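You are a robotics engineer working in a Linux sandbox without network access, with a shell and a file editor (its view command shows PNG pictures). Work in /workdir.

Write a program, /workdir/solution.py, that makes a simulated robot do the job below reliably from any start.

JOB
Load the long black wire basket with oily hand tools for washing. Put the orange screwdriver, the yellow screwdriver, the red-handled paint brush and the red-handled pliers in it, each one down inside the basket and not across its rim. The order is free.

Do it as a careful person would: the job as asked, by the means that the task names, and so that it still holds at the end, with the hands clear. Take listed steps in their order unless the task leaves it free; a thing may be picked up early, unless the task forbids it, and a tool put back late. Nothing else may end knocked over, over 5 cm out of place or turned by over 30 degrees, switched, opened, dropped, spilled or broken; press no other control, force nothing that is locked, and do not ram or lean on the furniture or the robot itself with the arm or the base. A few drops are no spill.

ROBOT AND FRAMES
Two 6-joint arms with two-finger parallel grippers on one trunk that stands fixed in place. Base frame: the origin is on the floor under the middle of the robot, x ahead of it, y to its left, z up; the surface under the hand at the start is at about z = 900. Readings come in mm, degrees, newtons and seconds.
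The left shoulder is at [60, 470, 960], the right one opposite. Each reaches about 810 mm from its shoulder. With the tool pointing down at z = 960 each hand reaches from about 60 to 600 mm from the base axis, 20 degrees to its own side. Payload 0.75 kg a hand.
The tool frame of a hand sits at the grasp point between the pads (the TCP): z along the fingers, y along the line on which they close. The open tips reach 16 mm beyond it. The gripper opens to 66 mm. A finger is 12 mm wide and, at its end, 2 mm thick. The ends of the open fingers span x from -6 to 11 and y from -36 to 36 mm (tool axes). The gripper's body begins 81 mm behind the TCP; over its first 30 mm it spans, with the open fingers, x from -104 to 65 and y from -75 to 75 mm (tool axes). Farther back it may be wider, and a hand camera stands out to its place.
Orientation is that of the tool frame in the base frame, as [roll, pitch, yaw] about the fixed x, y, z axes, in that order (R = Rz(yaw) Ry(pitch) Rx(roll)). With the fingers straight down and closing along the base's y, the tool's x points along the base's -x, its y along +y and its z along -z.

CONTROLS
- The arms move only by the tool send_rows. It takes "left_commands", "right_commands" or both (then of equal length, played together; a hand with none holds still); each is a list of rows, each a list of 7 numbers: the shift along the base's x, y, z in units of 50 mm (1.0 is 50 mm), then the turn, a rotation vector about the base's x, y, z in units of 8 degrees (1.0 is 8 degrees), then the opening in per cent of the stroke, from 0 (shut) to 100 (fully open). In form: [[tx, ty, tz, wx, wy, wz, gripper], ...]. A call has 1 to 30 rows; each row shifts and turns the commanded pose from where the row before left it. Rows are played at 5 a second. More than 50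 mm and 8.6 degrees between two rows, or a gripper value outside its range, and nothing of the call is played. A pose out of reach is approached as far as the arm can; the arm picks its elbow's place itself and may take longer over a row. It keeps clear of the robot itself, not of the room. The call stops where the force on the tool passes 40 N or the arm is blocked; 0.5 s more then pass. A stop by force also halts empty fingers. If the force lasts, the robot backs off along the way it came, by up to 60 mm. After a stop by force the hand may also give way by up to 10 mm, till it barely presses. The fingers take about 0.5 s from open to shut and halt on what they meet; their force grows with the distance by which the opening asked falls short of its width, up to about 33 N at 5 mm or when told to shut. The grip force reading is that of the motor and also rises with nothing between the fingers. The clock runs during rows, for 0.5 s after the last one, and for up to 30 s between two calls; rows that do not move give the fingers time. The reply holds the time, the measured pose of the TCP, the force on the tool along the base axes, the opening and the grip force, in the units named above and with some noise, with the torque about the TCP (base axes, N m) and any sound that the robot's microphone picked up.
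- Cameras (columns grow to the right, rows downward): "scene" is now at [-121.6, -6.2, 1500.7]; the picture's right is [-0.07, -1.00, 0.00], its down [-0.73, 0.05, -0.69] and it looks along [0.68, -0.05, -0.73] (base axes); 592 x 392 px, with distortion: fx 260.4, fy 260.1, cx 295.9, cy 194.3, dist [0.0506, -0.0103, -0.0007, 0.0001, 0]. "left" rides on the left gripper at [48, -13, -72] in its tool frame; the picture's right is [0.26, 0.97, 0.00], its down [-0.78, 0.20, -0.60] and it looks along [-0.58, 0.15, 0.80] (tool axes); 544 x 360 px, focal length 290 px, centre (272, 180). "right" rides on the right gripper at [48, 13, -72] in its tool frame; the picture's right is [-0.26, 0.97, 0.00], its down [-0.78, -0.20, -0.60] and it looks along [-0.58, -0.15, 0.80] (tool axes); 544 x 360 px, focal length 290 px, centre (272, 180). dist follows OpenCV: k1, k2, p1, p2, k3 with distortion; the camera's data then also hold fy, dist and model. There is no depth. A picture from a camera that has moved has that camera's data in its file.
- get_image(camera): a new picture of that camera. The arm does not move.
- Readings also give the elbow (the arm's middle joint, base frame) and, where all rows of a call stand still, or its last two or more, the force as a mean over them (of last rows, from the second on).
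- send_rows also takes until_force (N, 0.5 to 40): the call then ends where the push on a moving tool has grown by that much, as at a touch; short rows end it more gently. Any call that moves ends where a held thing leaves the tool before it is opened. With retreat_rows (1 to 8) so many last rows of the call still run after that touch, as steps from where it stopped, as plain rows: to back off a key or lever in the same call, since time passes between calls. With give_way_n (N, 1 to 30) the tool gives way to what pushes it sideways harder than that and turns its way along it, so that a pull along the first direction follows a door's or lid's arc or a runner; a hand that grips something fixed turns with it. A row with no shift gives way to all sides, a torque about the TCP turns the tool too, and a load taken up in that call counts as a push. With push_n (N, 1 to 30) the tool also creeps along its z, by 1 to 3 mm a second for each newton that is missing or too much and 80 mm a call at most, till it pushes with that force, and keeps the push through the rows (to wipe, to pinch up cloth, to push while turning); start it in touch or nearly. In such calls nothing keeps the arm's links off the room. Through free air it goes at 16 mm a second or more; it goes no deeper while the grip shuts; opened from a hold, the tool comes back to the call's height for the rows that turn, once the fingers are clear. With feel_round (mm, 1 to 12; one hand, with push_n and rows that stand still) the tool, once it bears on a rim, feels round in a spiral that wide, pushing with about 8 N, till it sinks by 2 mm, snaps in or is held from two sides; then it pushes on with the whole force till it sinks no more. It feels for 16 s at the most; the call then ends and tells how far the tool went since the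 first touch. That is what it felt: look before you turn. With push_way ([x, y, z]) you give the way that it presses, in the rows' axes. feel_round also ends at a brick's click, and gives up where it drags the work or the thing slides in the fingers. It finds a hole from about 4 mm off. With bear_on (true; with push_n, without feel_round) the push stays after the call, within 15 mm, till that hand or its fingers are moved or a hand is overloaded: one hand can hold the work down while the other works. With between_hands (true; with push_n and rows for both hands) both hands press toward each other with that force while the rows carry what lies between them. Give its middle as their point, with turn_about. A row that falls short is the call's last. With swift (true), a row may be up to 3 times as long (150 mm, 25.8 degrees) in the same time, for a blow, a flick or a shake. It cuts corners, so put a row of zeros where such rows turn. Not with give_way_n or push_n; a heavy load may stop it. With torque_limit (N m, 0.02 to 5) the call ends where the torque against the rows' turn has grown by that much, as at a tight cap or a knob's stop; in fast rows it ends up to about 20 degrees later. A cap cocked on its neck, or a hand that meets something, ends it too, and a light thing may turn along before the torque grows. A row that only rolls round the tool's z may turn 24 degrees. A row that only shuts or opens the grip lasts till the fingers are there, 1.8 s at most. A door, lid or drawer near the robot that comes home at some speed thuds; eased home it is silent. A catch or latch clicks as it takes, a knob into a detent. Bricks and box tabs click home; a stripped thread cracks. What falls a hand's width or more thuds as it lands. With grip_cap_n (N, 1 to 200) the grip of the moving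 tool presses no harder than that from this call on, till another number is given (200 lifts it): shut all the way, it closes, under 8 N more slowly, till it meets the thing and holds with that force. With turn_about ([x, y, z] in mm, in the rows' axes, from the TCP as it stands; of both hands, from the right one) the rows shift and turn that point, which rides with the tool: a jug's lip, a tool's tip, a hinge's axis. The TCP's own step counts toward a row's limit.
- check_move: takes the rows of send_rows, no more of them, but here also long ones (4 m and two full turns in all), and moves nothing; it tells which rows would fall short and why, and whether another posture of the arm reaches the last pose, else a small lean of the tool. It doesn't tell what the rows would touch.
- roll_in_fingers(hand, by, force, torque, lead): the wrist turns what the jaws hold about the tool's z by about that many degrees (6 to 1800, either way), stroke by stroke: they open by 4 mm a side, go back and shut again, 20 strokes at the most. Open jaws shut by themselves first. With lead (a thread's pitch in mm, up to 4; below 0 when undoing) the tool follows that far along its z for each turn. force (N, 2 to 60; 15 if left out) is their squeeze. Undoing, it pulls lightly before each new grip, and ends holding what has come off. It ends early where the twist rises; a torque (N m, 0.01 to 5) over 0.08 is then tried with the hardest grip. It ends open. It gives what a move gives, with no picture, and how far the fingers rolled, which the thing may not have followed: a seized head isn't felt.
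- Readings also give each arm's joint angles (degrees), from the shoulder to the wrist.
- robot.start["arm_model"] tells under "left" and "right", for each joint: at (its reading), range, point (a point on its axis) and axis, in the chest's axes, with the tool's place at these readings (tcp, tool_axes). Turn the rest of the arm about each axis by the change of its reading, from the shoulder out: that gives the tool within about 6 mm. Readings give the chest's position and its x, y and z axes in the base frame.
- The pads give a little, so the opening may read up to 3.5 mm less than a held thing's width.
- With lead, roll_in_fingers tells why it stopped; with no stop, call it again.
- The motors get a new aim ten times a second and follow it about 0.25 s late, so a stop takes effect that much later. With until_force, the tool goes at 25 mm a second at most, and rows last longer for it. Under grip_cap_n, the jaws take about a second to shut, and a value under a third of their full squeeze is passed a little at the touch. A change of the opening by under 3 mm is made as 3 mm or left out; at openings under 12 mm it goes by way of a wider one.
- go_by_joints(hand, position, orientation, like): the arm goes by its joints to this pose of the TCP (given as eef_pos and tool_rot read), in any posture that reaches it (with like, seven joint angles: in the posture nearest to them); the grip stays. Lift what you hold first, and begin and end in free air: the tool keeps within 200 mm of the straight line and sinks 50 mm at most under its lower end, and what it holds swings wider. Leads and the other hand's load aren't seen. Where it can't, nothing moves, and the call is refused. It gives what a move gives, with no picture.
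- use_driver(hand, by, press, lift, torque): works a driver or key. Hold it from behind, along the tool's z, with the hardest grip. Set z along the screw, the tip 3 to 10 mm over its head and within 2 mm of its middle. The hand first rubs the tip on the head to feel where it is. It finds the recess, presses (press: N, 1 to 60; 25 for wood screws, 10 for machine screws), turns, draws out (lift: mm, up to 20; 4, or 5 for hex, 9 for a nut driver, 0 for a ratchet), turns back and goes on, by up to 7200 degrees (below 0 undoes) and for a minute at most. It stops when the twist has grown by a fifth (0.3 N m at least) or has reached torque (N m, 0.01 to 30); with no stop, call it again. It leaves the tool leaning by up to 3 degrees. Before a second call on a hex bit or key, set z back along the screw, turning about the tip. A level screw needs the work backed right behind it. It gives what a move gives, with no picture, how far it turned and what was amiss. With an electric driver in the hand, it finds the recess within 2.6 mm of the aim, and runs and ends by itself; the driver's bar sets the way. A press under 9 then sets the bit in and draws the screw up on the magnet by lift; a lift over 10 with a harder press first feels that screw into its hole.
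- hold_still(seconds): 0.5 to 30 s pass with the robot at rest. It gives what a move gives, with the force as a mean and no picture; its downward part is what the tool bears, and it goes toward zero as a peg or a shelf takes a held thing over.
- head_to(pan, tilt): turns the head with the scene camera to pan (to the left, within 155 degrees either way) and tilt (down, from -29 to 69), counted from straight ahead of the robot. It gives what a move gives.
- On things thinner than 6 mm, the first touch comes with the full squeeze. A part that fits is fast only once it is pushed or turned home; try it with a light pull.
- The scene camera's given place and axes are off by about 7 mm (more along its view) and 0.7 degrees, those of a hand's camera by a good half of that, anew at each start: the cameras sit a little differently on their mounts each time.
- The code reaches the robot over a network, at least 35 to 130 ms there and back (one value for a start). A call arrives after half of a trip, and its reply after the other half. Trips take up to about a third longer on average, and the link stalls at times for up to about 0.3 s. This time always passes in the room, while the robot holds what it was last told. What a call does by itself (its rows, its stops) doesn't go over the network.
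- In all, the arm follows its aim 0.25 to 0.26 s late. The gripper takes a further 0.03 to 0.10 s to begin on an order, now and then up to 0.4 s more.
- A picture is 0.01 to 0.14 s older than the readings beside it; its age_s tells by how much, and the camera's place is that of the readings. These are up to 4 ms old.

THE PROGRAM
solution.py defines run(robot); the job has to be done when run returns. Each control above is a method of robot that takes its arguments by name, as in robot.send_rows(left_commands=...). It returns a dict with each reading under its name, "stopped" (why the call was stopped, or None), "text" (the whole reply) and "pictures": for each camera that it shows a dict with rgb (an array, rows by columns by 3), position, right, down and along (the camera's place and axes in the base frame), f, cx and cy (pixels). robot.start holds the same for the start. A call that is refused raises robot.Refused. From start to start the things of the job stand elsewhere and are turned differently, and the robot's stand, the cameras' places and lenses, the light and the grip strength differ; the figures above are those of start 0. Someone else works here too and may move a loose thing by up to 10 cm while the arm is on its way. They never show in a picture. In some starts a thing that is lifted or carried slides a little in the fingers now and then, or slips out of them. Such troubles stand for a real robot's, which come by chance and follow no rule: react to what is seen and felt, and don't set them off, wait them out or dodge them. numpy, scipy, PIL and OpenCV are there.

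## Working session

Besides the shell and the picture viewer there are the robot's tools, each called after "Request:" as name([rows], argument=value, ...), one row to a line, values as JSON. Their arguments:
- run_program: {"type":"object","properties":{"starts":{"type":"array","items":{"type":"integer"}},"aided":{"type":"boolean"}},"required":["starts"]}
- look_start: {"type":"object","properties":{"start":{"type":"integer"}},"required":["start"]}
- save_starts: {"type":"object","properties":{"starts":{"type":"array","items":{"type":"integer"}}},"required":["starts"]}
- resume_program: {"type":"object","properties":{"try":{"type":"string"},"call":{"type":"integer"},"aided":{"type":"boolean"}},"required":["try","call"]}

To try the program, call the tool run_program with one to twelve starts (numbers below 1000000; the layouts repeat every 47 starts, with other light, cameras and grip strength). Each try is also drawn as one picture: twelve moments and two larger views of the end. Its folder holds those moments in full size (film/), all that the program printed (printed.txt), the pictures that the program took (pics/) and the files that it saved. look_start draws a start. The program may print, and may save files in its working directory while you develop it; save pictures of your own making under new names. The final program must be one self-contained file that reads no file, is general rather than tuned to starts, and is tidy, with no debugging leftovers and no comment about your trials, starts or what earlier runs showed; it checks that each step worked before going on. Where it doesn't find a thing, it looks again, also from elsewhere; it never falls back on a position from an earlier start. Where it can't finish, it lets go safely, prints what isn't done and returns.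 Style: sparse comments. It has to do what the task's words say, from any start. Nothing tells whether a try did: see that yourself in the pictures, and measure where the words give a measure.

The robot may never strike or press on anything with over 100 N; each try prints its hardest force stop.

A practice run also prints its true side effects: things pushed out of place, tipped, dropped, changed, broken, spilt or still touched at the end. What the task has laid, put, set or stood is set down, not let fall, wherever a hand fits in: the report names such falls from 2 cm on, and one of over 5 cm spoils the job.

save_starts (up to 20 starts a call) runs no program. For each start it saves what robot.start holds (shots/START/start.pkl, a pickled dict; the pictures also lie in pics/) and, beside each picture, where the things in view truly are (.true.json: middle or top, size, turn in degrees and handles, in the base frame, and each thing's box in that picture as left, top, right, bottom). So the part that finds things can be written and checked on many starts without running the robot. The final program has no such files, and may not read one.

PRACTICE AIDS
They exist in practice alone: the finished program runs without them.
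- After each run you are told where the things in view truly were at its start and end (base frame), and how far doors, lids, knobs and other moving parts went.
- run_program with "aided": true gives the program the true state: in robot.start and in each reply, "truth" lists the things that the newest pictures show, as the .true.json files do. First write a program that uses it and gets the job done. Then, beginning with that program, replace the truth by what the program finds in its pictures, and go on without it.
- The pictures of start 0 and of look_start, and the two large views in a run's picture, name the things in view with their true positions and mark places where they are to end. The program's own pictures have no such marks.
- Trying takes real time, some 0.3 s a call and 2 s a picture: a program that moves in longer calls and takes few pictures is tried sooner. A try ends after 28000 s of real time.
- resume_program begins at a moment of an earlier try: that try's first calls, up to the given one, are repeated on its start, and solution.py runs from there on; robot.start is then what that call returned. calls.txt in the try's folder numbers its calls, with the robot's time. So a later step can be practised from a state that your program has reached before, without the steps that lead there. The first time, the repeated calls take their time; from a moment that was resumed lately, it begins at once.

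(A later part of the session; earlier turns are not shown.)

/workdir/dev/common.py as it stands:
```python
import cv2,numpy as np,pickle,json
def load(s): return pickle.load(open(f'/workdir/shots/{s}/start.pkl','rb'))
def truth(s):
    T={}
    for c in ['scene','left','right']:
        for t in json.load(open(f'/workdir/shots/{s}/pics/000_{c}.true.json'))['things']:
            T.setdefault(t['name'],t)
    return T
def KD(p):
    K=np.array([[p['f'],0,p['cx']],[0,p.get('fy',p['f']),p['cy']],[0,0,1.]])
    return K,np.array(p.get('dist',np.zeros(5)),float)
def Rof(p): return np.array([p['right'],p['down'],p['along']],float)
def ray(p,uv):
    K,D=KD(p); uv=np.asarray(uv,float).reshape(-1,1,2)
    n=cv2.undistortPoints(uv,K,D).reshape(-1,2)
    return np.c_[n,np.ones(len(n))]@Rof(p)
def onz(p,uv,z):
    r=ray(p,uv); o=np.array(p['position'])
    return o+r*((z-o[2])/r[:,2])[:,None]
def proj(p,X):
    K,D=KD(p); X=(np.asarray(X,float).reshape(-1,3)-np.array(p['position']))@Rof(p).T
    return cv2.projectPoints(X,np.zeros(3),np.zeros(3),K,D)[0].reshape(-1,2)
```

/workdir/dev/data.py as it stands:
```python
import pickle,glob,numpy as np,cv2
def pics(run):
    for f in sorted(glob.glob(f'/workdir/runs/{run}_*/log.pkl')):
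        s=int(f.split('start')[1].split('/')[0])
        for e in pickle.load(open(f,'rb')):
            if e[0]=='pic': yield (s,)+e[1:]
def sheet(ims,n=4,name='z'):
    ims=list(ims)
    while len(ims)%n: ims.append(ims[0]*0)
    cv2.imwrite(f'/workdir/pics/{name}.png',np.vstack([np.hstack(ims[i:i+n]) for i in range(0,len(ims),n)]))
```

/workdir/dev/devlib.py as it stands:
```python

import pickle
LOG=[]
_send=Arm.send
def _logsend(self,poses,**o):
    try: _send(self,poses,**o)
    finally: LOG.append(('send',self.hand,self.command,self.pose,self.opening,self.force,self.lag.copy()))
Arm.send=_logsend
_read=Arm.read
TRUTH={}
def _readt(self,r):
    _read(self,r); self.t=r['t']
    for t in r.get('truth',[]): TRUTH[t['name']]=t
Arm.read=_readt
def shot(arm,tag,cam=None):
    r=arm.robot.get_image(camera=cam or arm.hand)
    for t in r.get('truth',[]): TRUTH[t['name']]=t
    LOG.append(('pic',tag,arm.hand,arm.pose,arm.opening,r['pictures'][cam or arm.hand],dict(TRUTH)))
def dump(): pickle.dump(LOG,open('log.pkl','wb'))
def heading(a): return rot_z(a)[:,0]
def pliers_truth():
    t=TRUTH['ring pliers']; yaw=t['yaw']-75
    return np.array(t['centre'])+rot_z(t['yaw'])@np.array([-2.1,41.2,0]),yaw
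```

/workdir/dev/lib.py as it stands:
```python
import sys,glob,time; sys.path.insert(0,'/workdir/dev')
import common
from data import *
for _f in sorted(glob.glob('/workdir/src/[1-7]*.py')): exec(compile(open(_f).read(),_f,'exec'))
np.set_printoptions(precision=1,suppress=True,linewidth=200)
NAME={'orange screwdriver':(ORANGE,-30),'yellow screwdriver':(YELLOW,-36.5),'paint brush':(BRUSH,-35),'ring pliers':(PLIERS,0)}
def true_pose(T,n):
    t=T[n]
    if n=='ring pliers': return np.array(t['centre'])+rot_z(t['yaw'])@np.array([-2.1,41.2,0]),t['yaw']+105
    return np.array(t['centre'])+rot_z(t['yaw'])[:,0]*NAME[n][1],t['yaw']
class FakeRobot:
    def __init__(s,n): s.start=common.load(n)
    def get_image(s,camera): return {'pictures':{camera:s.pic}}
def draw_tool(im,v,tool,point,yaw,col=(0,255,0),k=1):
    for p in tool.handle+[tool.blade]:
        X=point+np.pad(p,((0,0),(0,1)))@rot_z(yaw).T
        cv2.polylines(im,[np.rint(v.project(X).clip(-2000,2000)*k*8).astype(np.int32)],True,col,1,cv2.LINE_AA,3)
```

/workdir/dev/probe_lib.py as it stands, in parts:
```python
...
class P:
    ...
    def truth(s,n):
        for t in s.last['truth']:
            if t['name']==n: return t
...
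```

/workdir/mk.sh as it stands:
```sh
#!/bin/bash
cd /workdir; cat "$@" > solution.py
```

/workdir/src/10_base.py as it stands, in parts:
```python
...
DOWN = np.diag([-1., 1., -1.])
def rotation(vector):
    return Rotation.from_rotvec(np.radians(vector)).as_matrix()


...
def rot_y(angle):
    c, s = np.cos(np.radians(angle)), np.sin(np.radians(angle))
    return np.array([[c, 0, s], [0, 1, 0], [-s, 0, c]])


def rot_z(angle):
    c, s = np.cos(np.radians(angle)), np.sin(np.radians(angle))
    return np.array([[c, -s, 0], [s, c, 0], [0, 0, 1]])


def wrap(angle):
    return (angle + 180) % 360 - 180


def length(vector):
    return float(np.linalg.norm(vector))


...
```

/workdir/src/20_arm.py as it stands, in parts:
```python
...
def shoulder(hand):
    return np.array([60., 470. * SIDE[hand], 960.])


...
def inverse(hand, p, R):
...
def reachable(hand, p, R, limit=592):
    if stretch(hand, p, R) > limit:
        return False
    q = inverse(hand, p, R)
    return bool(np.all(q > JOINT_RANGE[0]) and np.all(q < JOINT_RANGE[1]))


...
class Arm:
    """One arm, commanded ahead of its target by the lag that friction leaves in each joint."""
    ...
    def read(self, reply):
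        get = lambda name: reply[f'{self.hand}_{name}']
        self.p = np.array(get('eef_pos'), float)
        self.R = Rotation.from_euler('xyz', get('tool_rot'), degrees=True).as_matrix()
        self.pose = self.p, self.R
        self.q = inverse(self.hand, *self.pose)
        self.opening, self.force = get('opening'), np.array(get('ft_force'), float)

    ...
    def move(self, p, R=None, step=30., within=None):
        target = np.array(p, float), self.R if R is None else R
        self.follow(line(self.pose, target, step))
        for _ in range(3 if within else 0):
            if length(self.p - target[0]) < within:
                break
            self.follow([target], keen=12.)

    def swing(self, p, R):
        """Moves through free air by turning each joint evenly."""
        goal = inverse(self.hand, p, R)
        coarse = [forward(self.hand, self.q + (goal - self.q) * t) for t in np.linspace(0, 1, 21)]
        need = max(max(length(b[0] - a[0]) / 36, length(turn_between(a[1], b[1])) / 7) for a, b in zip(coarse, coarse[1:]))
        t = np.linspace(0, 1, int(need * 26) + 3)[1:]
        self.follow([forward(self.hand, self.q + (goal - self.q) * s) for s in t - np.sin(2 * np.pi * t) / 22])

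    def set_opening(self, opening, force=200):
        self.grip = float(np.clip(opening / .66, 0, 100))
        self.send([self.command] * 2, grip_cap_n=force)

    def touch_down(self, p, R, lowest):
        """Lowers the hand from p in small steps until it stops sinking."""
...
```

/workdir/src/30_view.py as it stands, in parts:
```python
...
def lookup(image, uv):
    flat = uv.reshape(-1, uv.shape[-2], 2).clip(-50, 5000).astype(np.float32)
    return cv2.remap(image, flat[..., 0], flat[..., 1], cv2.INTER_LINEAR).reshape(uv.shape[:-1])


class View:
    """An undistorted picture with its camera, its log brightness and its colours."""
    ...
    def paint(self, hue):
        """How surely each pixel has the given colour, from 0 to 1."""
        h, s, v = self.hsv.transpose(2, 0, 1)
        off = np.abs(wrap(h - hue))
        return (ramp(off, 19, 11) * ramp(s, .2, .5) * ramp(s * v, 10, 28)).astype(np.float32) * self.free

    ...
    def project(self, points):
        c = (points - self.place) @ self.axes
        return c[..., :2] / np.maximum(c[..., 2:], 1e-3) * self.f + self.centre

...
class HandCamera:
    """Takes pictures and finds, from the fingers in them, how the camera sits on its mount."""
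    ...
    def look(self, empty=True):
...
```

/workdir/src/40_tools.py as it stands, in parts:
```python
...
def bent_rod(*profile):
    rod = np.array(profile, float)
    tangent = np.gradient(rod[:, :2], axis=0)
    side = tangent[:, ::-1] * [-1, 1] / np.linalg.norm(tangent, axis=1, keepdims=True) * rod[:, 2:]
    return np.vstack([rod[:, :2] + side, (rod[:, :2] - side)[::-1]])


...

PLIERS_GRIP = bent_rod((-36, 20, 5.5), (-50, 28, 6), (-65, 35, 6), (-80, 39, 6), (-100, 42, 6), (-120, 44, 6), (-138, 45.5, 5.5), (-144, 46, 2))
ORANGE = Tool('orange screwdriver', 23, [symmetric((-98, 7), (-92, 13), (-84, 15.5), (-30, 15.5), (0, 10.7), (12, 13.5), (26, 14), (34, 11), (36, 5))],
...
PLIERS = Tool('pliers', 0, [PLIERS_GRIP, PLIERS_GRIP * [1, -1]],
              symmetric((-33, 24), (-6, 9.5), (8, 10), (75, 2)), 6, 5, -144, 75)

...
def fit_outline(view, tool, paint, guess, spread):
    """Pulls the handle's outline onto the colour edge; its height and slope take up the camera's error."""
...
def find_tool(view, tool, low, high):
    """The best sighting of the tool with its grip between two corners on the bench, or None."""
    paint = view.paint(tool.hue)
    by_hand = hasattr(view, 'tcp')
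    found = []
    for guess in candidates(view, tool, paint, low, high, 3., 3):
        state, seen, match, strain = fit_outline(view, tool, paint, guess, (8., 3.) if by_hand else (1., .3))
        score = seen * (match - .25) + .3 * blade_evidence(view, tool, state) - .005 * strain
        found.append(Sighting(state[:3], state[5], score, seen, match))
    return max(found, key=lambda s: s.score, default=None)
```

View /workdir/pics/z.png

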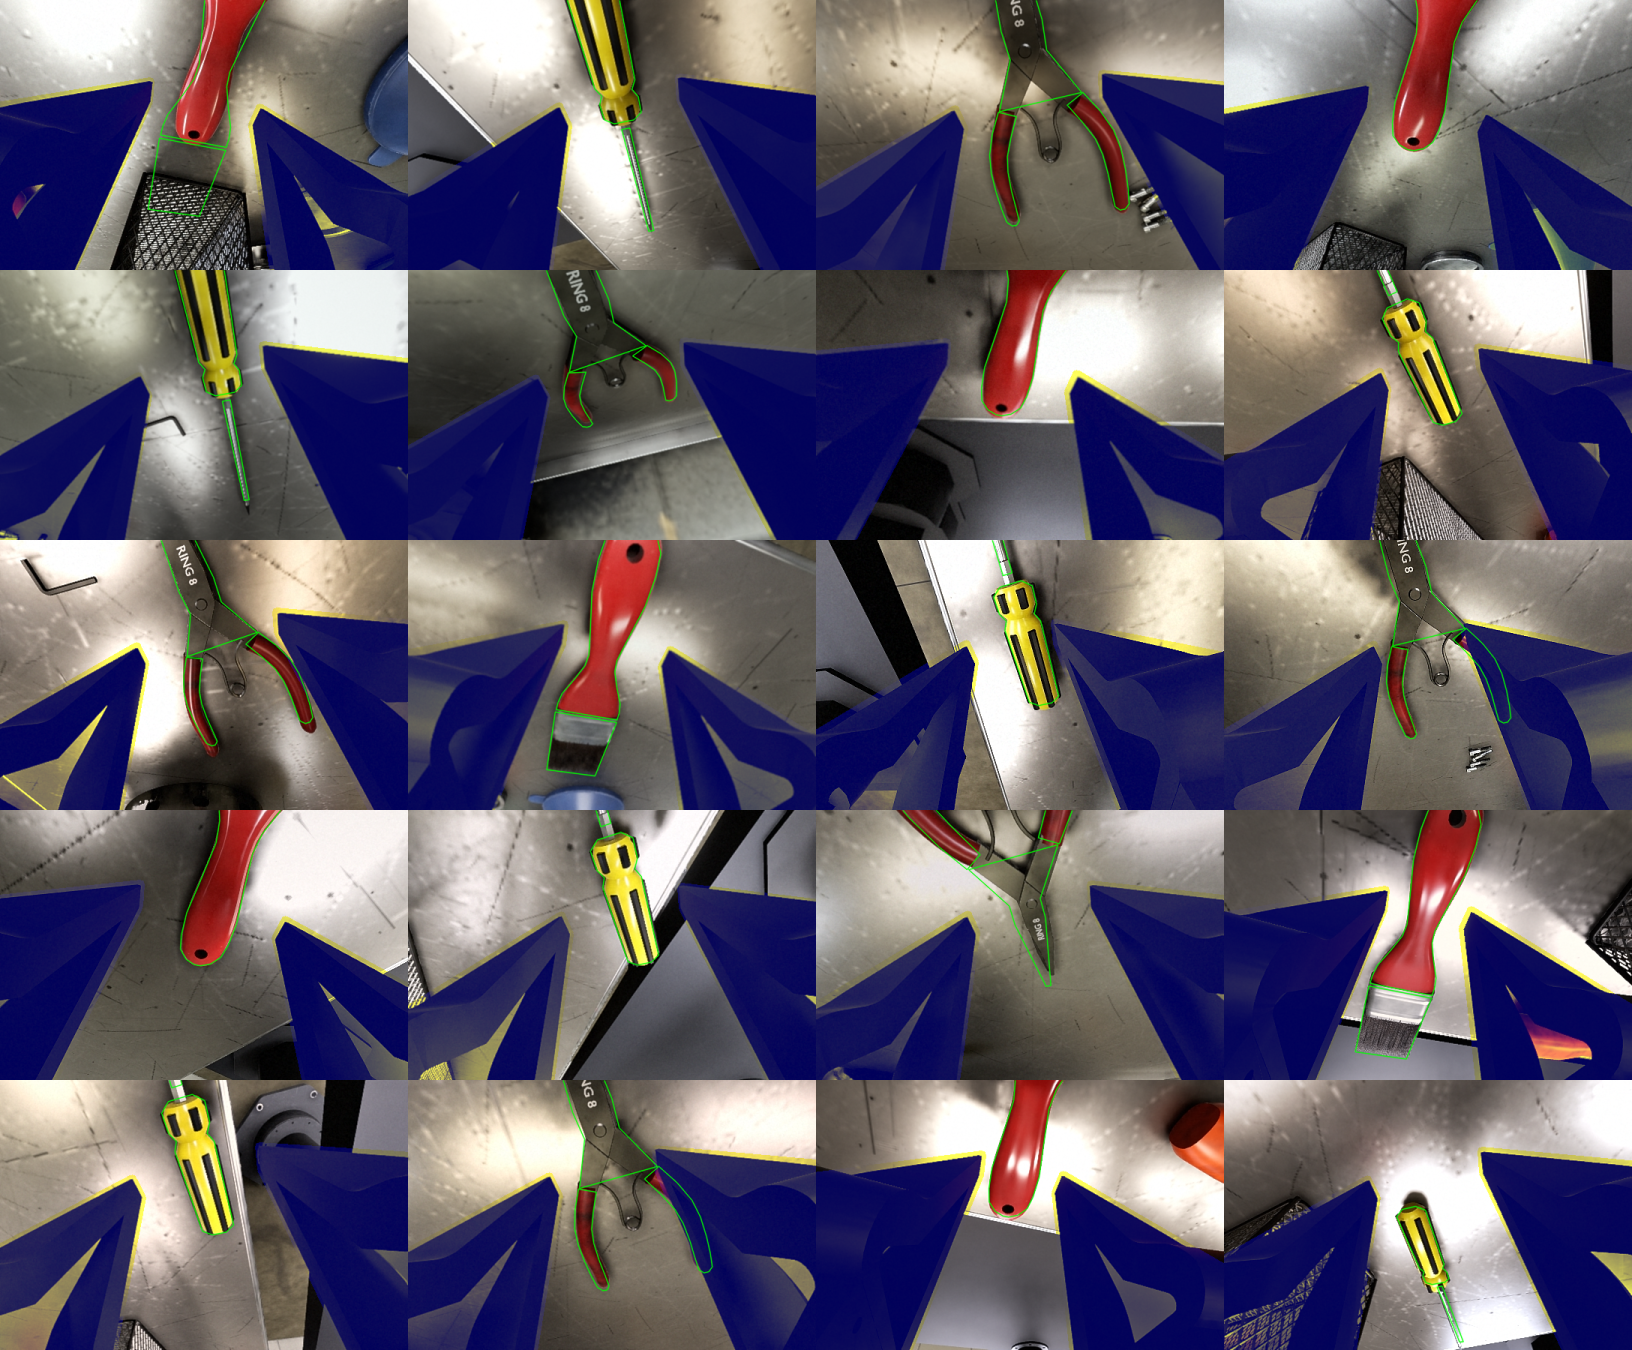

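```bash
cd /workdir; sed -i 's/score = seen \* (match - .25) + .3 \* blade_evidence(view, tool, state) - .005 \* strain/score = seen ** .5 * (match - .25) + .2 * blade_evidence(view, tool, state) - .005 * strain/' src/40_tools.py
cat >> dev/devlib.py <<'E'
_look=HandCamera.look
def _looklog(self,*a,**k):
    g=self.arm.robot.get_image
    class R:
        start=self.arm.robot.start
        def get_image(_,camera):
            r=g(camera=camera)
            for t in r.get('truth',[]): TRUTH[t['name']]=t
            LOG.append(('pic',('look',''),self.arm.hand,self.arm.pose,self.arm.opening,r['pictures'][camera],dict(TRUTH)))
            return r
    real=self.arm.robot; self.arm.robot=R()
    try: return _look(self,*a,**k)
    finally: self.arm.robot=real
HandCamera.look=_looklog
E
cat > dev/e_pliers.py <<'E'
def pinch(R,h):
    s=abs(R[2,0]); return R@np.array([2.5,0,16.5-(h-6*s)/abs(R[2,2])])
def report(A,tag):
    t=TRUTH['ring pliers']; H=TRUTH.get('pliers handle',{})
    pv=(np.array(H.get('pivot',[0,0,0]))-A.p)@A.R
    print(' ',tag,'z%.0f op %.1f'%(A.p[2],A.opening),'tilt',t['tilt'],'low',t['foot_top_z'][0],'hinge',H.get('now'),'pivot',pv.round(),'axis',(np.array(H.get('axis',[0,0,0]))@A.R).round(1))
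TRIALS=[(38,0,0,200),(14,0,0,200),(14,0,35,200),(14,0,-35,200),(60,33,0,200)]
def run(robot):
    A=Arm(robot,'right'); C=HandCamera(A)
    for a,b,tilt,force in TRIALS:
      try:
        print('trial',a,b,tilt,force)
        g,yaw=pliers_truth(); yaw+=180
        def orient(yaw): return rot_z(yaw+180+(28*np.sign(b) if b else 0))@rot_y(-tilt)@DOWN
        R=orient(yaw); A.grip=100.
        def aim(point,yaw): R=orient(yaw); return point+rot_z(yaw)@np.array([-a,-b,0])-pinch(R,6),R
        p,R=aim(g*[1,1,0]+[0,0,906],yaw)
        if not reachable('right',p+[0,0,60],R): print('unreachable',inverse('right',p,R).round()); continue
        A.swing(p+[0,0,70],R)
        for up in (30,):
            f=find_tool(C.look(),PLIERS,g[:2]-130,g[:2]+130); p,R=aim(f.point,f.yaw); A.move(p+[0,0,up],R,within=1.5)
        f=find_tool(C.look(),PLIERS,g[:2]-130,g[:2]+130); p,R=aim(f.point,f.yaw)
        A.set_opening(66 if a>30 and not b else 34 if b else 50)
        A.move(p+[0,0,12],R,within=1); z0=p[2]; A.touch_down(p+[0,0,12],R,p[2]-25)
        f=find_tool(C.look(),PLIERS,g[:2]-130,g[:2]+130); p2,_=aim(f.point,f.yaw)
        print('  touch z %.1f expected %.1f'%(A.p[2],z0),'left',((p2-A.p)@rot_z(f.yaw)).round(1),A.force); report(A,'before')
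        A.set_opening(0,force); A.set_opening(0,force); C.look(False); report(A,'shut')
        p=A.p.copy(); back=(shoulder('right')-p)*[1,1,0]; back/=length(back)
        A.move(p+[0,0,40],step=10); report(A,'40')
        top=p+[0,0,165]
        while not reachable('right',top,R,585): top=top+back*10
        A.move(top,step=15); C.look(False); report(A,'top')
        A.move(top+back*80,step=30); A.move(top,step=30); A.set_opening(0,force); report(A,'shaken'); shot(A,'scene','scene')
        A.move(p+[0,0,6],step=10); report(A,'down')
        A.set_opening(60); A.move(p+[0,0,80]); C.look()
      except Trouble as e:
        print('  trouble',e); A.set_opening(60); A.move(A.p*[1,1,0]+[0,0,1010]); C.look()
    dump()
E
./mk.sh src/[1-4]*.py dev/devlib.py dev/e_pliers.py
```

```text
(no output)
```

Request:
run_program(starts=[30,16], aided=true)

```text
start 30: the program ran to its end; ended at 129 s after 134 calls; force stops 0; side effects: none; picture: runs/011_start30/film.png
truly, at the start (base frame, mm): orange screwdriver middle [290.0, -76.0, 920.0], turned -63.0 degrees; mesh basket top [442.0, -92.0, 905.0], turned 92.0 degrees; yellow screwdriver middle [302.0, -340.0, 913.0], turned -92.0 degrees; paint brush middle [292.0, 191.0, 908.0], turned -101.0 degrees; ring pliers middle [523.0, -507.0, 906.0], turned 109.0 degrees; hex key middle [404.0, -434.0, 902.0], turned -175.0 degrees; shift solenoid middle [472.0, -660.0, 1011.0], turned -158.0 degrees; shift solenoid middle [486.0, -692.0, 1011.0], turned -158.0 degrees; pliers handle middle [520.0, -457.0, 906.0], turned to -0.0 degrees (shut 0.0, open 24.0); shift solenoid middle [496.0, -720.0, 1011.0], turned -158.0 degrees; shift solenoid middle [506.0, -751.0, 1011.0], turned -158.0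 degrees; valve body middle [454.0, -775.0, 1010.0], turned -158.0 degrees; clutch drum middle [421.0, -759.0, 940.0], turned -90.0 degrees; shift solenoid middle [518.0, -782.0, 1011.0], turned -158.0 degrees; funnel middle [580.0, 240.0, 962.0], turned -90.0 degrees
truly, at the end (base frame, mm): orange screwdriver middle [290.0, -76.0, 920.0], turned -63.0 degrees; mesh basket top [442.0, -92.0, 905.0], turned 92.0 degrees; yellow screwdriver middle [302.0, -340.0, 913.0], turned -92.0 degrees; paint brush middle [292.0, 191.0, 908.0], turned -101.0 degrees; ring pliers middle [553.0, -515.0, 906.0], turned 82.0 degrees; pliers handle middle [572.0, -469.0, 906.0], turned to -0.0 degrees (shut 0.0, open 24.0); valve body bolt middle [651.0, -340.0, 904.0], turned 131.0 degrees; valve body bolt middle [658.0, -331.0, 904.0], turned 159.0 degrees; hex key middle [404.0, -434.0, 902.0], turned -175.0 degrees; valve body bolt middle [675.0, -319.0, 904.0], turned 133.0 degrees; valve body bolt middle [689.0, -313.0, 904.0], turned 130.0 degrees; valve body middle [454.0, -775.0, 1010.0], turned -158.0 degrees; clutch drum middle [421.0, -759.0, 940.0], turned -90.0 degrees; mesh basket middle [442.0, -92.0, 972.0], turned 92.0 degrees; funnel middle [580.0, 240.0, 962.0], turned -90.0 degrees; steel parts dish middle [590.0, -30.0, 921.0], turned -90.0 degrees
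truly, parts that move: pliers handle turns from 0 (shut) to 24 (open) degrees: -0 at the start, -0 to 24 on the way, -0 at the end
trial 38 0 0 200
  touch z 916.2 expected 918.1 left [-1.4 -1.6  3.7] [-3.4 -0.9 10.1]
  before z916 op 66.0 tilt 0 low 899.0 hinge -0.0 pivot [37.  1. 12.] axis [0. 0. 1.]
  shut z916 op 40.0 tilt 0 low 899.0 hinge 24.0 pivot [40.  3. 12.] axis [0. 0. 1.]
  40 z953 op 40.0 tilt 1 low 934.0 hinge 24.0 pivot [40.  2. 12.] axis [0. 0. 1.]
  top z1079 op 40.0 tilt 1 low 1060.0 hinge 24.0 pivot [40.  2. 11.] axis [0. 0. 1.]
  shaken z1081 op 36.6 tilt 53 low 975.0 hinge 24.0 pivot [ 19.  -1. -20.] axis [ 0.8 -0.1  0.6]
  down z920 op 35.0 tilt 11 low 900.0 hinge 24.0 pivot [31. -5.  5.] axis [ 0.  -0.2  1. ]
trial 14 0 0 200
  touch z 916.4 expected 921.0 left [-0.2 -1.6  6.4] [ 7.4 -1.8 16.3]
  before z916 op 50.2 tilt 0 low 899.0 hinge -0.0 pivot [13.  0. 12.] axis [0. 0. 1.]
  shut z916 op 24.4 tilt 0 low 898.0 hinge 24.0 pivot [15.  3. 12.] axis [0. 0. 1.]
  40 z953 op 20.4 tilt 16 low 898.0 hinge 24.0 pivot [9. 0. 8.] axis [ 0.3 -0.1  1. ]
  top z1077 op 15.8 tilt 43 low 970.0 hinge 22.0 pivot [ 1. -1.  5.] axis [ 0.6 -0.4  0.7]
  shaken z1080 op 15.8 tilt 43 low 972.0 hinge 21.8 pivot [ 1. -1.  5.] axis [ 0.6 -0.4  0.7]
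  down z923 op 6.8 tilt 82 low 885.0 hinge 19.8 pivot [-0. -2. -2.] axis [ 0.  -1.   0.1]
trial 14 0 35 200
  touch z 916.4 expected 921.8 left [-2.8  0.4  6.3] [-2.2 -1.1  4.1]
  before z916 op 49.6 tilt 0 low 899.0 hinge -0.0 pivot [11. -4.  7.] axis [0.6 0.  0.8]
  shut z918 op 17.6 tilt 2 low 897.0 hinge 15.4 pivot [ 6. -4. 12.] axis [ 0.6 -0.   0.8]
  trouble stopped in row 4 (right hand): the held thing left the tool; the commanded pose is now the measured one
trial 14 0 -35 200
unreachable [ -1.  63.  20. -10. 131. -17.]
trial 60 33 0 200
  touch z 916.0 expected 922.4 left [-2.7 -0.1  5.9] [ 8.1 -0.2  8.5]
  before z916 op 33.4 tilt 0 low 899.0 hinge -0.0 pivot [66. -5. 12.] axis [ 0. -0.  1.]
  shut z916 op 11.8 tilt 0 low 899.0 hinge -0.0 pivot [66.  3. 12.] axis [0. 0. 1.]
  40 z955 op 11.8 tilt 0 low 937.0 hinge -0.0 pivot [66.  3. 12.] axis [-0.  0.  1.]
  top z1079 op 11.8 tilt 1 low 1060.0 hinge -0.0 pivot [66.  2. 12.] axis [-0.  0.  1.]
  shaken z1076 op 11.8 tilt 1 low 1057.0 hinge -0.0 pivot [66.  2. 11.] axis [-0.  0.  1.]
  down z918 op 11.8 tilt 1 low 898.0 hinge -0.0 pivot [66.  3. 12.] axis [-0.  0.  1.]

start 16: the program ran to its end; ended at 126 s after 132 calls; force stops 1, the hardest at 50 N; side effects: shift solenoid tipped; shift solenoid was pushed out of place; picture: runs/011_start16/film.png
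truly, at the start (base frame, mm): orange screwdriver middle [299.0, -21.0, 920.0], turned -114.0 degrees; mesh basket top [445.0, -80.0, 905.0], turned -90.0 degrees; yellow screwdriver middle [328.0, -391.0, 913.0], turned -97.0 degrees; paint brush middle [360.0, 288.0, 908.0], turned -13.0 degrees; ring pliers middle [477.0, -502.0, 906.0], turned -4.0 degrees; hex key middle [404.0, -434.0, 902.0], turned -175.0 degrees; shift solenoid middle [472.0, -660.0, 1011.0], turned -158.0 degrees; shift solenoid middle [486.0, -692.0, 1011.0], turned -158.0 degrees; pliers handle middle [524.0, -518.0, 906.0], turned to -0.0 degrees (shut 0.0, open 24.0); shift solenoid middle [496.0, -720.0, 1011.0], turned -158.0 degrees; valve body middle [454.0, -775.0, 1010.0], turned -158.0 degrees; clutch drum middle [421.0, -759.0, 940.0], turned -90.0 degrees; shift solenoid middle [518.0, -782.0, 1011.0], turned -158.0 degrees; funnel middle [580.0, 240.0, 962.0], turned -90.0 degrees; spacer sleeve middle [609.0, -323.0, 903.0], turned -90.0 degrees
truly, at the end (base frame, mm): orange screwdriver middle [299.0, -21.0, 920.0], turned -114.0 degrees; mesh basket top [445.0, -80.0, 905.0], turned -90.0 degrees; yellow screwdriver middle [328.0, -391.0, 913.0], turned -97.0 degrees; paint brush middle [360.0, 288.0, 908.0], turned -13.0 degrees; ring pliers middle [436.0, -525.0, 906.0], turned -4.0 degrees; pliers handle middle [483.0, -541.0, 906.0], turned to -0.0 degrees (shut 0.0, open 24.0); shift solenoid middle [491.0, -663.0, 1010.0], turned -170.0 degrees; shift solenoid middle [486.0, -692.0, 1011.0], turned -158.0 degrees; shift solenoid middle [497.0, -720.0, 1011.0], turned -158.0 degrees; shift solenoid middle [506.0, -751.0, 1011.0], turned -158.0 degrees; clutch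 drum middle [421.0, -758.0, 940.0], turned -90.0 degrees; valve body middle [454.0, -775.0, 1010.0], turned -158.0 degrees; shift solenoid middle [518.0, -782.0, 1011.0], turned -158.0 degrees; funnel middle [580.0, 240.0, 962.0], turned -90.0 degrees
truly, parts that move: pliers handle turns from 0 (shut) to 24 (open) degrees: -0 at the start, -0 to 24 on the way, -0 at the end
0 expected 917.1 left [ 2.6 -1.9 -0.2] [ 3.8  0.8 10.9]
  before z916 op 66.1 tilt 0 low 899.0 hinge -0.0 pivot [41.  6. 12.] axis [0. 0. 1.]
  shut z916 op 41.7 tilt 0 low 899.0 hinge 24.0 pivot [42. 11. 12.] axis [0. 0. 1.]
  40 z955 op 37.0 tilt 20 low 897.0 hinge 24.0 pivot [34.  4. -0.] axis [ 0.3 -0.   0.9]
  trouble stopped in row 7 (right hand): the held thing left the tool; the commanded pose is now the measured one
trial 14 0 0 200
  touch z 915.7 expected 917.6 left [ 3.2 -2.7  5.5] [-0.3 -0.8 13.6]
  before z916 op 50.7 tilt 0 low 899.0 hinge -0.0 pivot [18.  4. 12.] axis [ 0. -0.  1.]
  shut z915 op 25.5 tilt 1 low 898.0 hinge 24.0 pivot [17.  5. 11.] axis [-0.  0.  1.]
  40 z956 op 18.2 tilt 16 low 897.0 hinge 18.3 pivot [ 6.  2. 12.] axis [0.3 0.  1. ]
  top z1084 op 16.0 tilt 55 low 942.0 hinge 1.6 pivot [ 0.  1. 13.] axis [ 0.8 -0.   0.6]
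  shaken z1070 op 16.0 tilt 59 low 924.0 hinge 1.2 pivot [ 1.  1. 13.] axis [ 0.9 -0.   0.5]
  down z921 op 16.0 tilt 3 low 902.0 hinge -0.0 pivot [-2.  0. 12.] axis [ 0. -0.  1.]
trial 14 0 35 200
  touch z 927.7 expected 919.8 left [ 59.8 -50.1  -5. ] [-7.7  3.7 12.2]
  before z928 op 51.2 tilt 0 low 899.0 hinge -0.0 pivot [ 74.  30. -24.] axis [ 0.6 -0.   0.8]
  shut z927 op 12.0 tilt 0 low 899.0 hinge -0.0 pivot [ 76.  19. -26.] axis [0.6 0.  0.8]
  40 z966 op 12.0 tilt 1 low 937.0 hinge -0.0 pivot [ 76.  20. -26.] axis [0.6 0.  0.8]
  top z1091 op 12.0 tilt 1 low 1060.0 hinge -0.0 pivot [ 77.  22. -27.] axis [0.6 0.  0.8]
  shaken z1088 op 12.0 tilt 1 low 1056.0 hinge -0.0 pivot [ 78.  21. -27.] axis [0.6 0.  0.8]
  down z930 op 12.0 tilt 1 low 900.0 hinge -0.0 pivot [ 75.  21. -25.] axis [0.6 0.  0.8]
trial 14 0 -35 200
  trouble stopped in row 2 (right hand): the force on the tool passed its limit at 50 N (the readings are from after the stop); the commanded pose is now the measured one
trial 60 33 0 200
  touch z 916.7 expected 919.4 left [ 3.3 -1.7  1.3] [11.2  0.1 12.2]
  before z917 op 33.9 tilt 0 low 899.0 hinge -0.0 pivot [70.  9. 12.] axis [ 0. -0.  1.]
  shut z916 op 12.9 tilt 0 low 899.0 hinge -0.0 pivot [71.  9. 12.] axis [ 0. -0.  1.]
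  40 z953 op 12.9 tilt 5 low 927.0 hinge -0.0 pivot [71.  8. 17.] axis [-0.1  0.   1. ]
  top z1078 op 12.9 tilt 6 low 1051.0 hinge -0.0 pivot [70.  5. 19.] axis [-0.1  0.   1. ]
  shaken z1078 op 12.9 tilt 8 low 1047.0 hinge -0.0 pivot [71.  5. 20.] axis [-0.1  0.1  1. ]
  down z920 op 12.9 tilt 3 low 898.0 hinge 0.6 pivot [71.  8. 15.] axis [-0.  0.  1.]
```

```bash
cd /workdir; cat > dev/t_tmpl.py <<'E'
exec(open('/workdir/dev/lib.py').read())
cams={};ims=[]
for s,tag,h,pose,op,pic,T in pics('011'):
    if tag=='scene': continue
    if (s,h) not in cams: cams[s,h]=HandCamera(Arm(FakeRobot(s),h))
    c=cams[s,h]; c.arm.robot.pic=pic; c.arm.opening=op
    if op<45 or not(pose[0][2]<918 or 935<pose[0][2]<955) or abs(pose[1][2,2])<.95: continue
    v=c.look(); g,yaw=true_pose(T,'ring pliers'); f=find_tool(v,PLIERS,g[:2]-60,g[:2]+60)
    st,*_=fit_outline(v,PLIERS,v.paint(0),(f.point[0],f.point[1],f.yaw),(.3,3.))
    R=rotation([st[3],st[4],0])@rot_z(st[5]); S=4
    A,B=np.meshgrid(np.arange(-160,70,1/S),np.arange(60,-60,-1/S)); X=st[:3]+np.stack([A,B,0*A],-1)@R.T
    uv=v.project(X).astype(np.float32); im=cv2.remap((255*(pic['rgb'][:,:,::-1]/255.)**.6).astype(np.uint8),uv[...,0],uv[...,1],cv2.INTER_LINEAR)
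    im[::40,::4]=(0,200,200); im[::4,::40]=(0,200,200)
    for p in PLIERS.handle+[PLIERS.blade]: cv2.polylines(im,[np.int32((p*[1,-1]+[160,60])*S)],True,(0,255,0),1)
    print(s,pose[0][2],st[2:],f.point[2]); ims.append(im)
sheet(ims[:1]+ims[1:2]+ims[-4:],2)
E
python3 dev/t_tmpl.py
```

```text
16 950.1 [906.   -2.7  -0.8 111.6] 906.565258950297
16 916.0 [906.   -3.1  -0.3 111.8] 905.285592443866
16 948.2 [906.   -3.8  -1.2 112.5] 907.1442933716147
16 915.7 [906.   -4.   -0.6 113. ] 910.8308593247023
16 948.5 [906.   -2.1  -1.  110.4] 908.8943848268716
30 948.7 [906.   -0.5   1.4 217.7] 907.6851719879592
30 916.2 [906.   -0.7   1.  218. ] 909.3519986407986
30 946.9 [906.   -0.5   0.9 219.6] 910.5289687069087
30 916.4 [906.   -0.8   0.5 220.2] 912.297840994159
30 950.9 [906.   -0.5  -0.9 195.4] 911.7886062375464
```

View /workdir/pics/z.png

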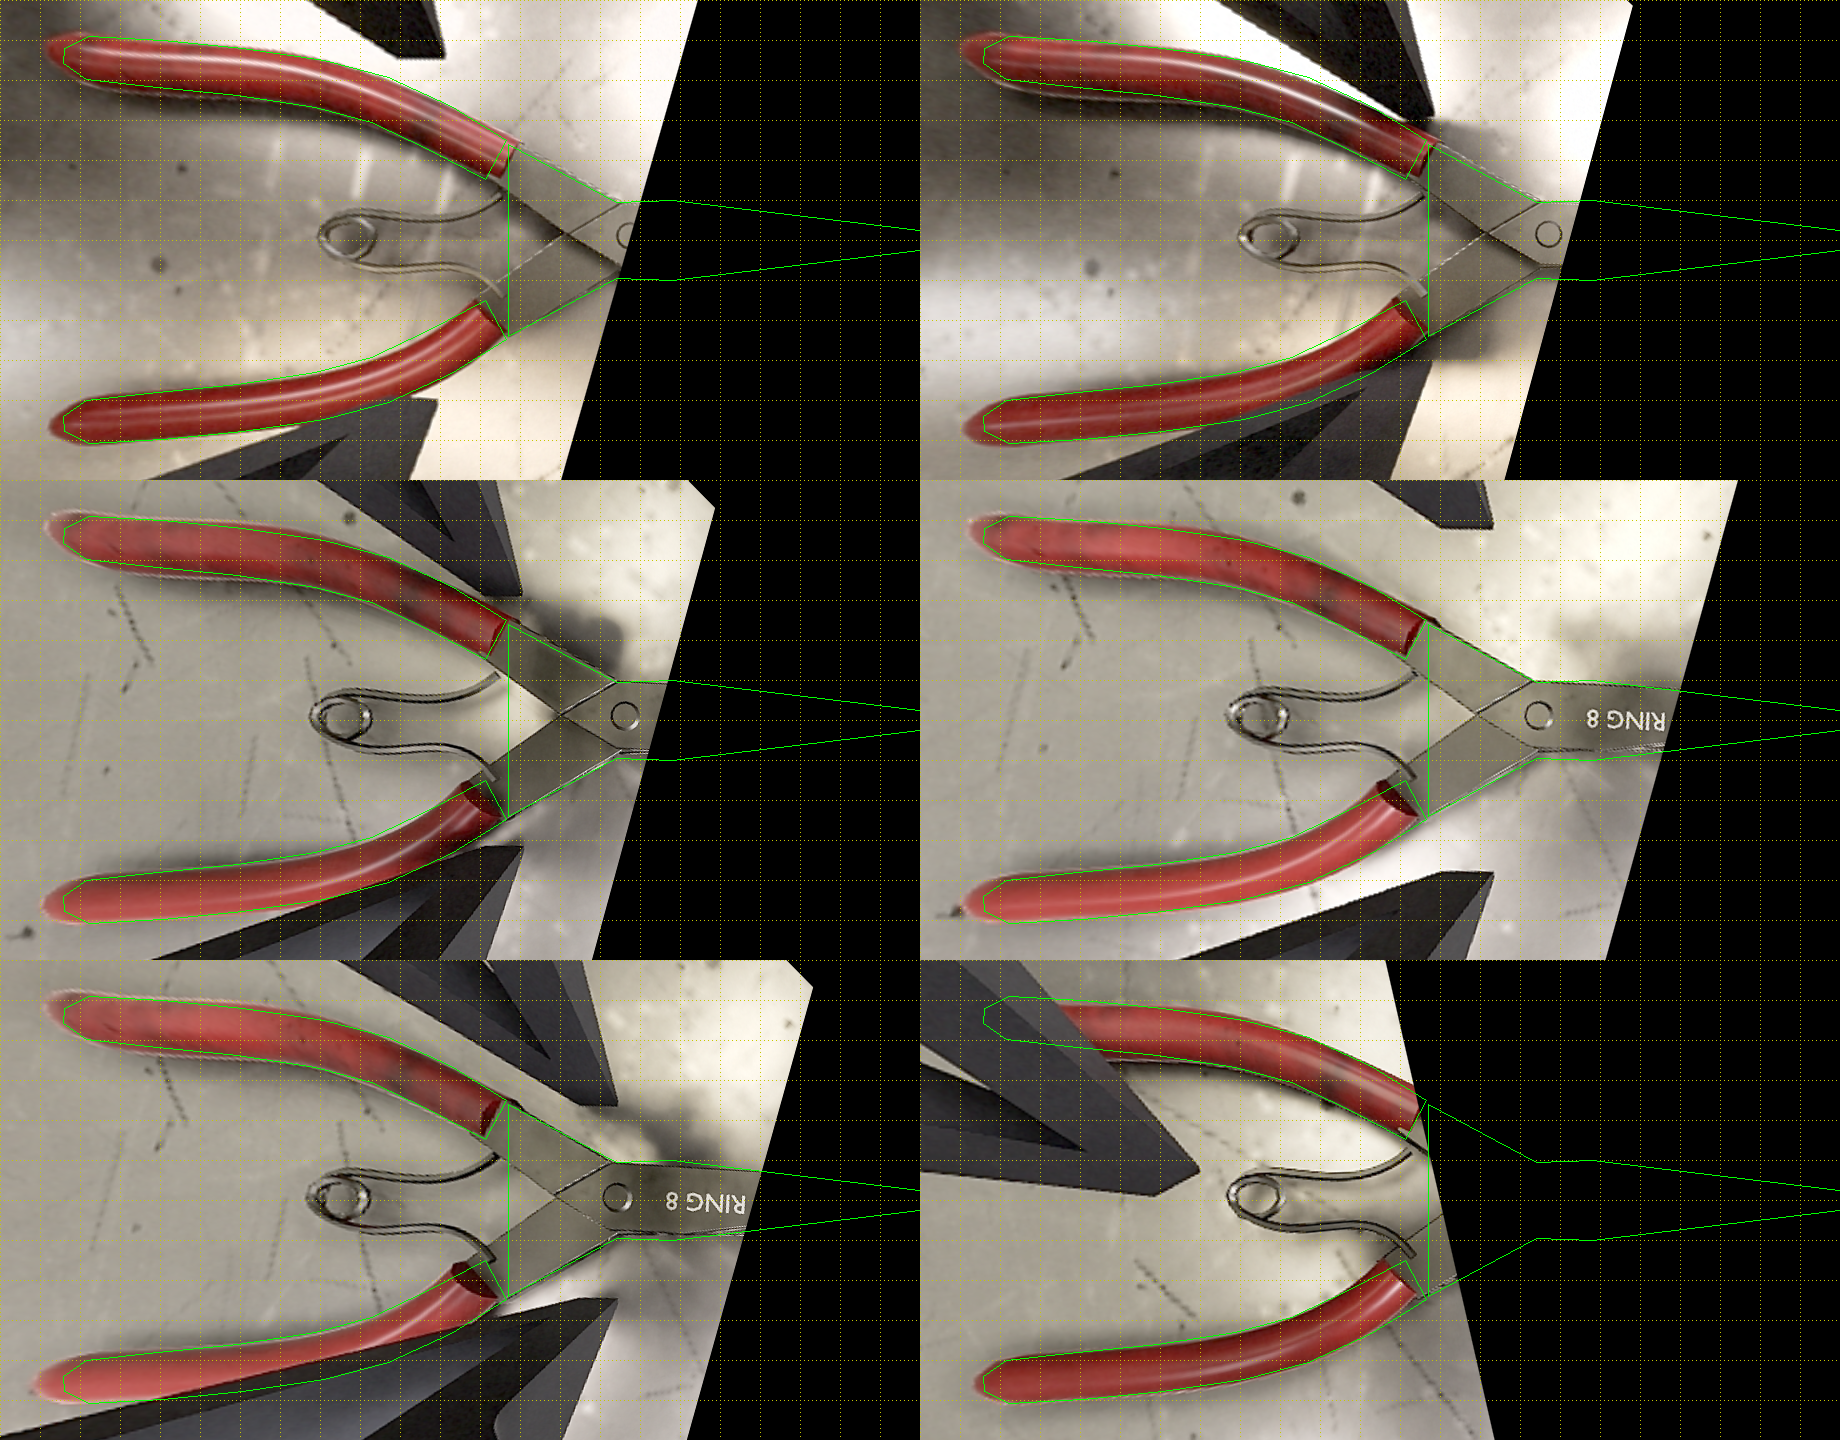

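```bash
cd /workdir; python3 - <<'E'
import re
p='/workdir/src/40_tools.py'; s=open(p).read()
s=s.replace("bent_rod((-36, 20, 5.5), (-50, 28, 6), (-65, 35, 6), (-80, 39, 6), (-100, 42, 6), (-120, 44, 6), (-138, 45.5, 5.5), (-144, 46, 2))","bent_rod((-36, 19.5, 5.5), (-50, 27, 6), (-65, 34, 6.3), (-80, 38.6, 6.5), (-100, 41.5, 6.5), (-120, 43.7, 6.3), (-138, 45.7, 5.5), (-146, 46.5, 2))")
s=s.replace("(75, 2)), 6, 5, -144, 75)","(72, 2)), 7, 6.5, -146, 72)")
open(p,'w').write(s)
E
cat > src/50_basket.py <<'E'

# ---------------------------------------------------------------- the basket

HALF_WIDTH, HALF_LENGTH, RIM, FLOOR = 48.5, 183., 1033., 902.  # to the middle of its wires


@dataclass
class Basket:
    centre: np.ndarray
    yaw: float
    score: float = 0.

    @property
    def axes(self):
        return rot_z(self.yaw)

    def local(self, points):
        return (points - self.centre) @ self.axes

    def clearance(self, points):
        """Least distance of the points from the box round the basket, and from the hooks at its ends."""
        local = np.abs(self.local(points))
        boxes = (HALF_WIDTH + 3, HALF_LENGTH + 3, RIM + 4), (18, HALF_LENGTH + 36, RIM + 13)
        return min(np.linalg.norm(np.maximum(local - box, 0), axis=-1).min() for box in boxes)


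def find_basket(view):
    """Finds the dark box that the mesh makes in the scene picture."""
    W, L = HALF_WIDTH + 2, HALF_LENGTH + 2
    hull = np.array([[-W, -L, FLOOR], [-W, L, FLOOR], [-W, L, RIM], [W, L, RIM + 2], [W, -L, RIM + 2], [-W, -L, RIM], [-W, -L, FLOOR]])
    counts = (20, 8, 6, 16, 6, 8)
    points = np.vstack([a + np.linspace(.06, .94, n)[:, None] * (b - a) for a, b, n in zip(hull, hull[1:], counts)])
    along = np.repeat(np.diff(hull, axis=0), counts, 0)

    def best_of(xs, ys, yaws, gap):
        light = cv2.GaussianBlur(view.light, (0, 0), gap / 2)
        centres = np.stack(np.meshgrid(xs, ys, [0.]), -1).reshape(-1, 1, 3)
        best = None
        for yaw in yaws:
            X = centres + points @ rot_z(yaw).T
            uv = view.project(X)
            out = (view.project(X + .01 * along @ rot_z(yaw).T) - uv)[..., ::-1] * [1, -1]
            out *= gap / np.linalg.norm(out, axis=-1, keepdims=True)
            step = np.clip(lookup(light, uv + out) - lookup(light, uv - .7 * out), -.3, .45)
            score = (step * (lookup(view.free, uv + out) > .99)).mean(1) / .45
            if best is None or score.max() > best.score:
                best = Basket(centres[score.argmax(), 0], yaw, score.max())
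        return best

    best = best_of(np.arange(280, 720, 9.), np.arange(-340, 260, 9.), np.arange(-30, 31, 3.), 3.)
    for step, gap in ((2.5, 2.), (1., 1.5)):
        near = np.arange(-5, 6) * step
        best = best_of(best.centre[0] + near, best.centre[1] + near, best.yaw + near * .3, gap)
    return best

E
cat > dev/t_scene.py <<'E'
exec(open('/workdir/dev/lib.py').read())
ims=[];E=[]
for s in range(36):
    pic=common.load(s)['pictures']['scene']; T=common.truth(s); v=View(pic); t0=time.time(); b=find_basket(v); t1=time.time()
    line_='%2d basket %.2f '%(s,b.score)
    if 'mesh basket' in T:
        t=T['mesh basket']; e=b.centre[:2]-(t.get('top') or t['centre'])[:2]; line_+='%5.1f %5.1f %4.1f'%(*e,b.yaw-(t['yaw']%180-90)); E.append(e)
    else: line_+=' '*16
    for n,(tool,_) in NAME.items():
        g,yaw=true_pose(T,n); lo,hi=np.array([180,-750]),np.array([850,700])
        f=find_tool(v,tool,lo,hi); e=f.point-g
        line_+=' | %4.0f %4.0f %4.0f m%.2f'%(e[0],e[1],wrap(f.yaw-yaw),f.match)
    print(line_,'%.1f %.1f'%(t1-t0,time.time()-t1))
print(np.mean(E,0),np.std(E,0))
E
python3 dev/t_scene.py
```

```text
 0 basket 0.48  14.0   1.0 -1.1 |   15    1    1 m0.46 |    5   10    1 m0.66 |  202 -684  101 m0.53 |   -0    6    0 m0.68 0.9 1.7
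 1 basket 0.54   1.5   9.5 -1.0 |    6    9    1 m0.44 |   -1    9    7 m0.58 |    0   11    1 m0.63 |   -0   17    4 m0.49 1.0 1.5
 2 basket 0.56  18.5  15.5  2.4 |   22   11    2 m0.42 |    6    6    4 m0.62 |    8   16   -1 m0.51 |   10    7    1 m0.67 0.9 1.7
 3 basket 0.71   2.5  -6.0  1.5 |    8   -9    1 m0.46 |    7   42 -179 m0.73 |    7   -5    0 m0.70 |    4  -11    1 m0.75 0.9 1.7
 4 basket 0.64   5.0   9.5 -0.1 |   11   10    0 m0.41 |  -22  -34 -176 m0.67 |   -1    6    0 m0.53 |    2    6    3 m0.51 1.0 1.6
 5 basket 0.58                  |  -12   -1   -4 m0.35 |  -24   35 -179 m0.79 |    2   -0    1 m0.56 |   15   -5    3 m0.49 0.9 1.6
 6 basket 0.73                  |   -3  -10    1 m0.49 |  -10  -12    3 m0.65 |  -15  -13   -1 m0.41 |   -7  -10    4 m0.57 0.9 1.8
 7 basket 0.55  29.0  -4.5 -2.0 |   27   -7   -2 m0.48 |   -1   40 -178 m0.90 |  370 -910 -117 m0.59 |   35  -19    1 m0.51 0.9 1.5
 8 basket 0.60   4.5  -4.0 -1.3 |    9   -4   -1 m0.40 |    1  -55 -172 m0.57 |   -0    2   -2 m0.52 |   -5   -9    3 m0.64 0.9 1.7
 9 basket 0.66  12.0  -0.5  0.8 |   17   -3   -2 m0.48 |   14    0    1 m0.90 |   14   -1   -0 m0.74 |   12    3    4 m0.70 0.7 1.6
10 basket 0.65  17.0  18.0  1.6 |   29  -45 -174 m0.32 |  -24   50 -177 m0.87 |  186 -821   41 m0.55 |   32    6    4 m0.71 0.8 1.7
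11 basket 0.45  -8.5  -2.0  1.2 |  -16   10  -11 m0.34 |   26   52  176 m0.58 |   -4   -5   -0 m0.62 |   -1   12    2 m0.81 0.7 1.4
12 basket 0.56                  | -104  311  145 m0.35 |   18  -15    5 m0.62 |   10    5    1 m0.57 |   37   -7    3 m0.65 0.8 1.5
13 basket 0.62   3.5  -9.5  0.1 |   12   -6    0 m0.50 |   -4   -7    3 m0.77 |    3  -12   -1 m0.52 |    1   -8    2 m0.80 0.9 1.6
14 basket 0.64   1.5  -4.5  1.5 |   15   -9    2 m0.39 |    5   -9    2 m0.66 |   12   -3    0 m0.70 |    9  -11    2 m0.70 0.9 1.6
15 basket 0.51  -3.0   0.0  0.4 |   12    6   -1 m0.46 |   -6    7    3 m0.64 |    6   11   -2 m0.56 |   -2   10    3 m0.84 0.9 1.4
16 basket 0.60  12.0   2.5  0.6 |   16    5    0 m0.46 |   11   -3    2 m0.67 |   -1    7   -0 m0.63 |   18   -8    3 m0.65 0.7 1.1
17 basket 0.46  -4.5 -11.5  1.3 |    6   -8    2 m0.43 |   -1   -3    5 m0.67 |    3  -14    1 m0.57 |   -1   -1    4 m0.78 0.8 1.6
18 basket 0.66   6.0  10.0  1.2 |   12   10    2 m0.49 |    9   10    2 m0.70 |    4   23   -1 m0.62 |   14    9    4 m0.77 0.9 1.6
19 basket 0.69   8.5   3.5  0.5 |   14    4    0 m0.50 |   11    4    3 m0.79 |    0    2    2 m0.61 |    7    6    5 m0.74 0.9 1.6
20 basket 0.73  20.0 -13.0  1.5 |   20  -12    2 m0.50 |   17  -15    2 m0.93 |    4  -10    2 m0.68 |   40  -29    1 m0.83 0.9 1.5
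21 basket 0.63                  |   17   -8   -0 m0.46 |   10  -14    5 m0.74 |   21    4    0 m0.59 |   15   -9    5 m0.40 0.9 1.5
22 basket 0.53   8.0 -12.0  0.2 |   19   -6    0 m0.49 |   11   -1   -0 m0.75 |    9  -14   -0 m0.84 |   13  -10    5 m0.44 0.9 1.9
23 basket 0.75   6.0   6.0 -0.5 |  283  802  140 m0.39 |    1    8    1 m0.72 |    8   18   -1 m0.61 |    1   -1    2 m0.70 1.0 1.9
24 basket 0.62   0.0  -1.5  0.8 |  -22  -62 -175 m0.39 |   -2   -3   -0 m0.62 |    8    5    0 m0.66 |    8   -9    3 m0.63 0.9 1.7
25 basket 0.48 -19.5   7.0  0.2 |   -6    3    1 m0.48 |  -17   10   -1 m0.87 |  -16    1   -1 m0.71 |  -15   13    1 m0.62 0.9 1.6
26 basket 0.62  10.0  -0.5 -0.8 |   14   -2   -0 m0.43 |    2    2    2 m0.79 |   12   -4   -0 m0.56 |   12   -1    2 m0.73 0.9 1.7
27 basket 0.67   2.0  -2.5  0.1 |    3    3   -0 m0.50 |   -6   -4    1 m0.73 |    9   -0    0 m0.62 |   -7   -8    1 m0.68 0.9 1.8
28 basket 0.76  11.5  -3.0 -0.4 |   12    1    2 m0.49 |   26   44 -180 m0.57 |    3   -0    1 m0.56 |   16  -14    3 m0.60 0.9 1.3
29 basket 0.64                  |    5   -4   -1 m0.43 |   15   -7   -2 m0.67 |   12   -7    2 m0.56 |   29  -18    1 m0.84 0.8 1.5
30 basket 0.61  -2.5  -8.5  0.9 |    1   -7    2 m0.48 |   -3   -7    2 m0.74 |   -6   -7   -0 m0.68 |   -4  -12    2 m0.76 0.9 1.2
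31 basket 0.66  20.0   9.0  1.1 |   26   14    1 m0.43 |   14    3    3 m0.69 |  281 -773 -131 m0.59 |   21    6    1 m0.64 0.8 1.6
32 basket 0.54  -7.0   7.0  0.5 |   -3   10   -2 m0.32 |   -6   16    5 m0.72 |   -9    9    1 m0.66 |   -5   12    2 m0.79 0.9 1.9
33 basket 0.70   5.0  -6.5  0.1 |   23  -70 -176 m0.34 |   -2   -7   -4 m0.61 |   14   -3    0 m0.62 |   -3  -15    1 m0.70 1.0 1.6
34 basket 0.64 -13.0   0.5  0.8 |   -4    5    2 m0.46 |   32   -3  179 m0.53 |  -12    2   -1 m0.83 |   -8   -8    2 m0.70 0.9 1.7
35 basket 0.72  -3.5  -5.0 -0.3 |   -2   -1    4 m0.47 |   -9   -3    0 m0.80 |    2   -6    1 m0.61 |   -1   -7    1 m0.84 0.9 1.5
[5.  0.1] [10.2  7.8]
```

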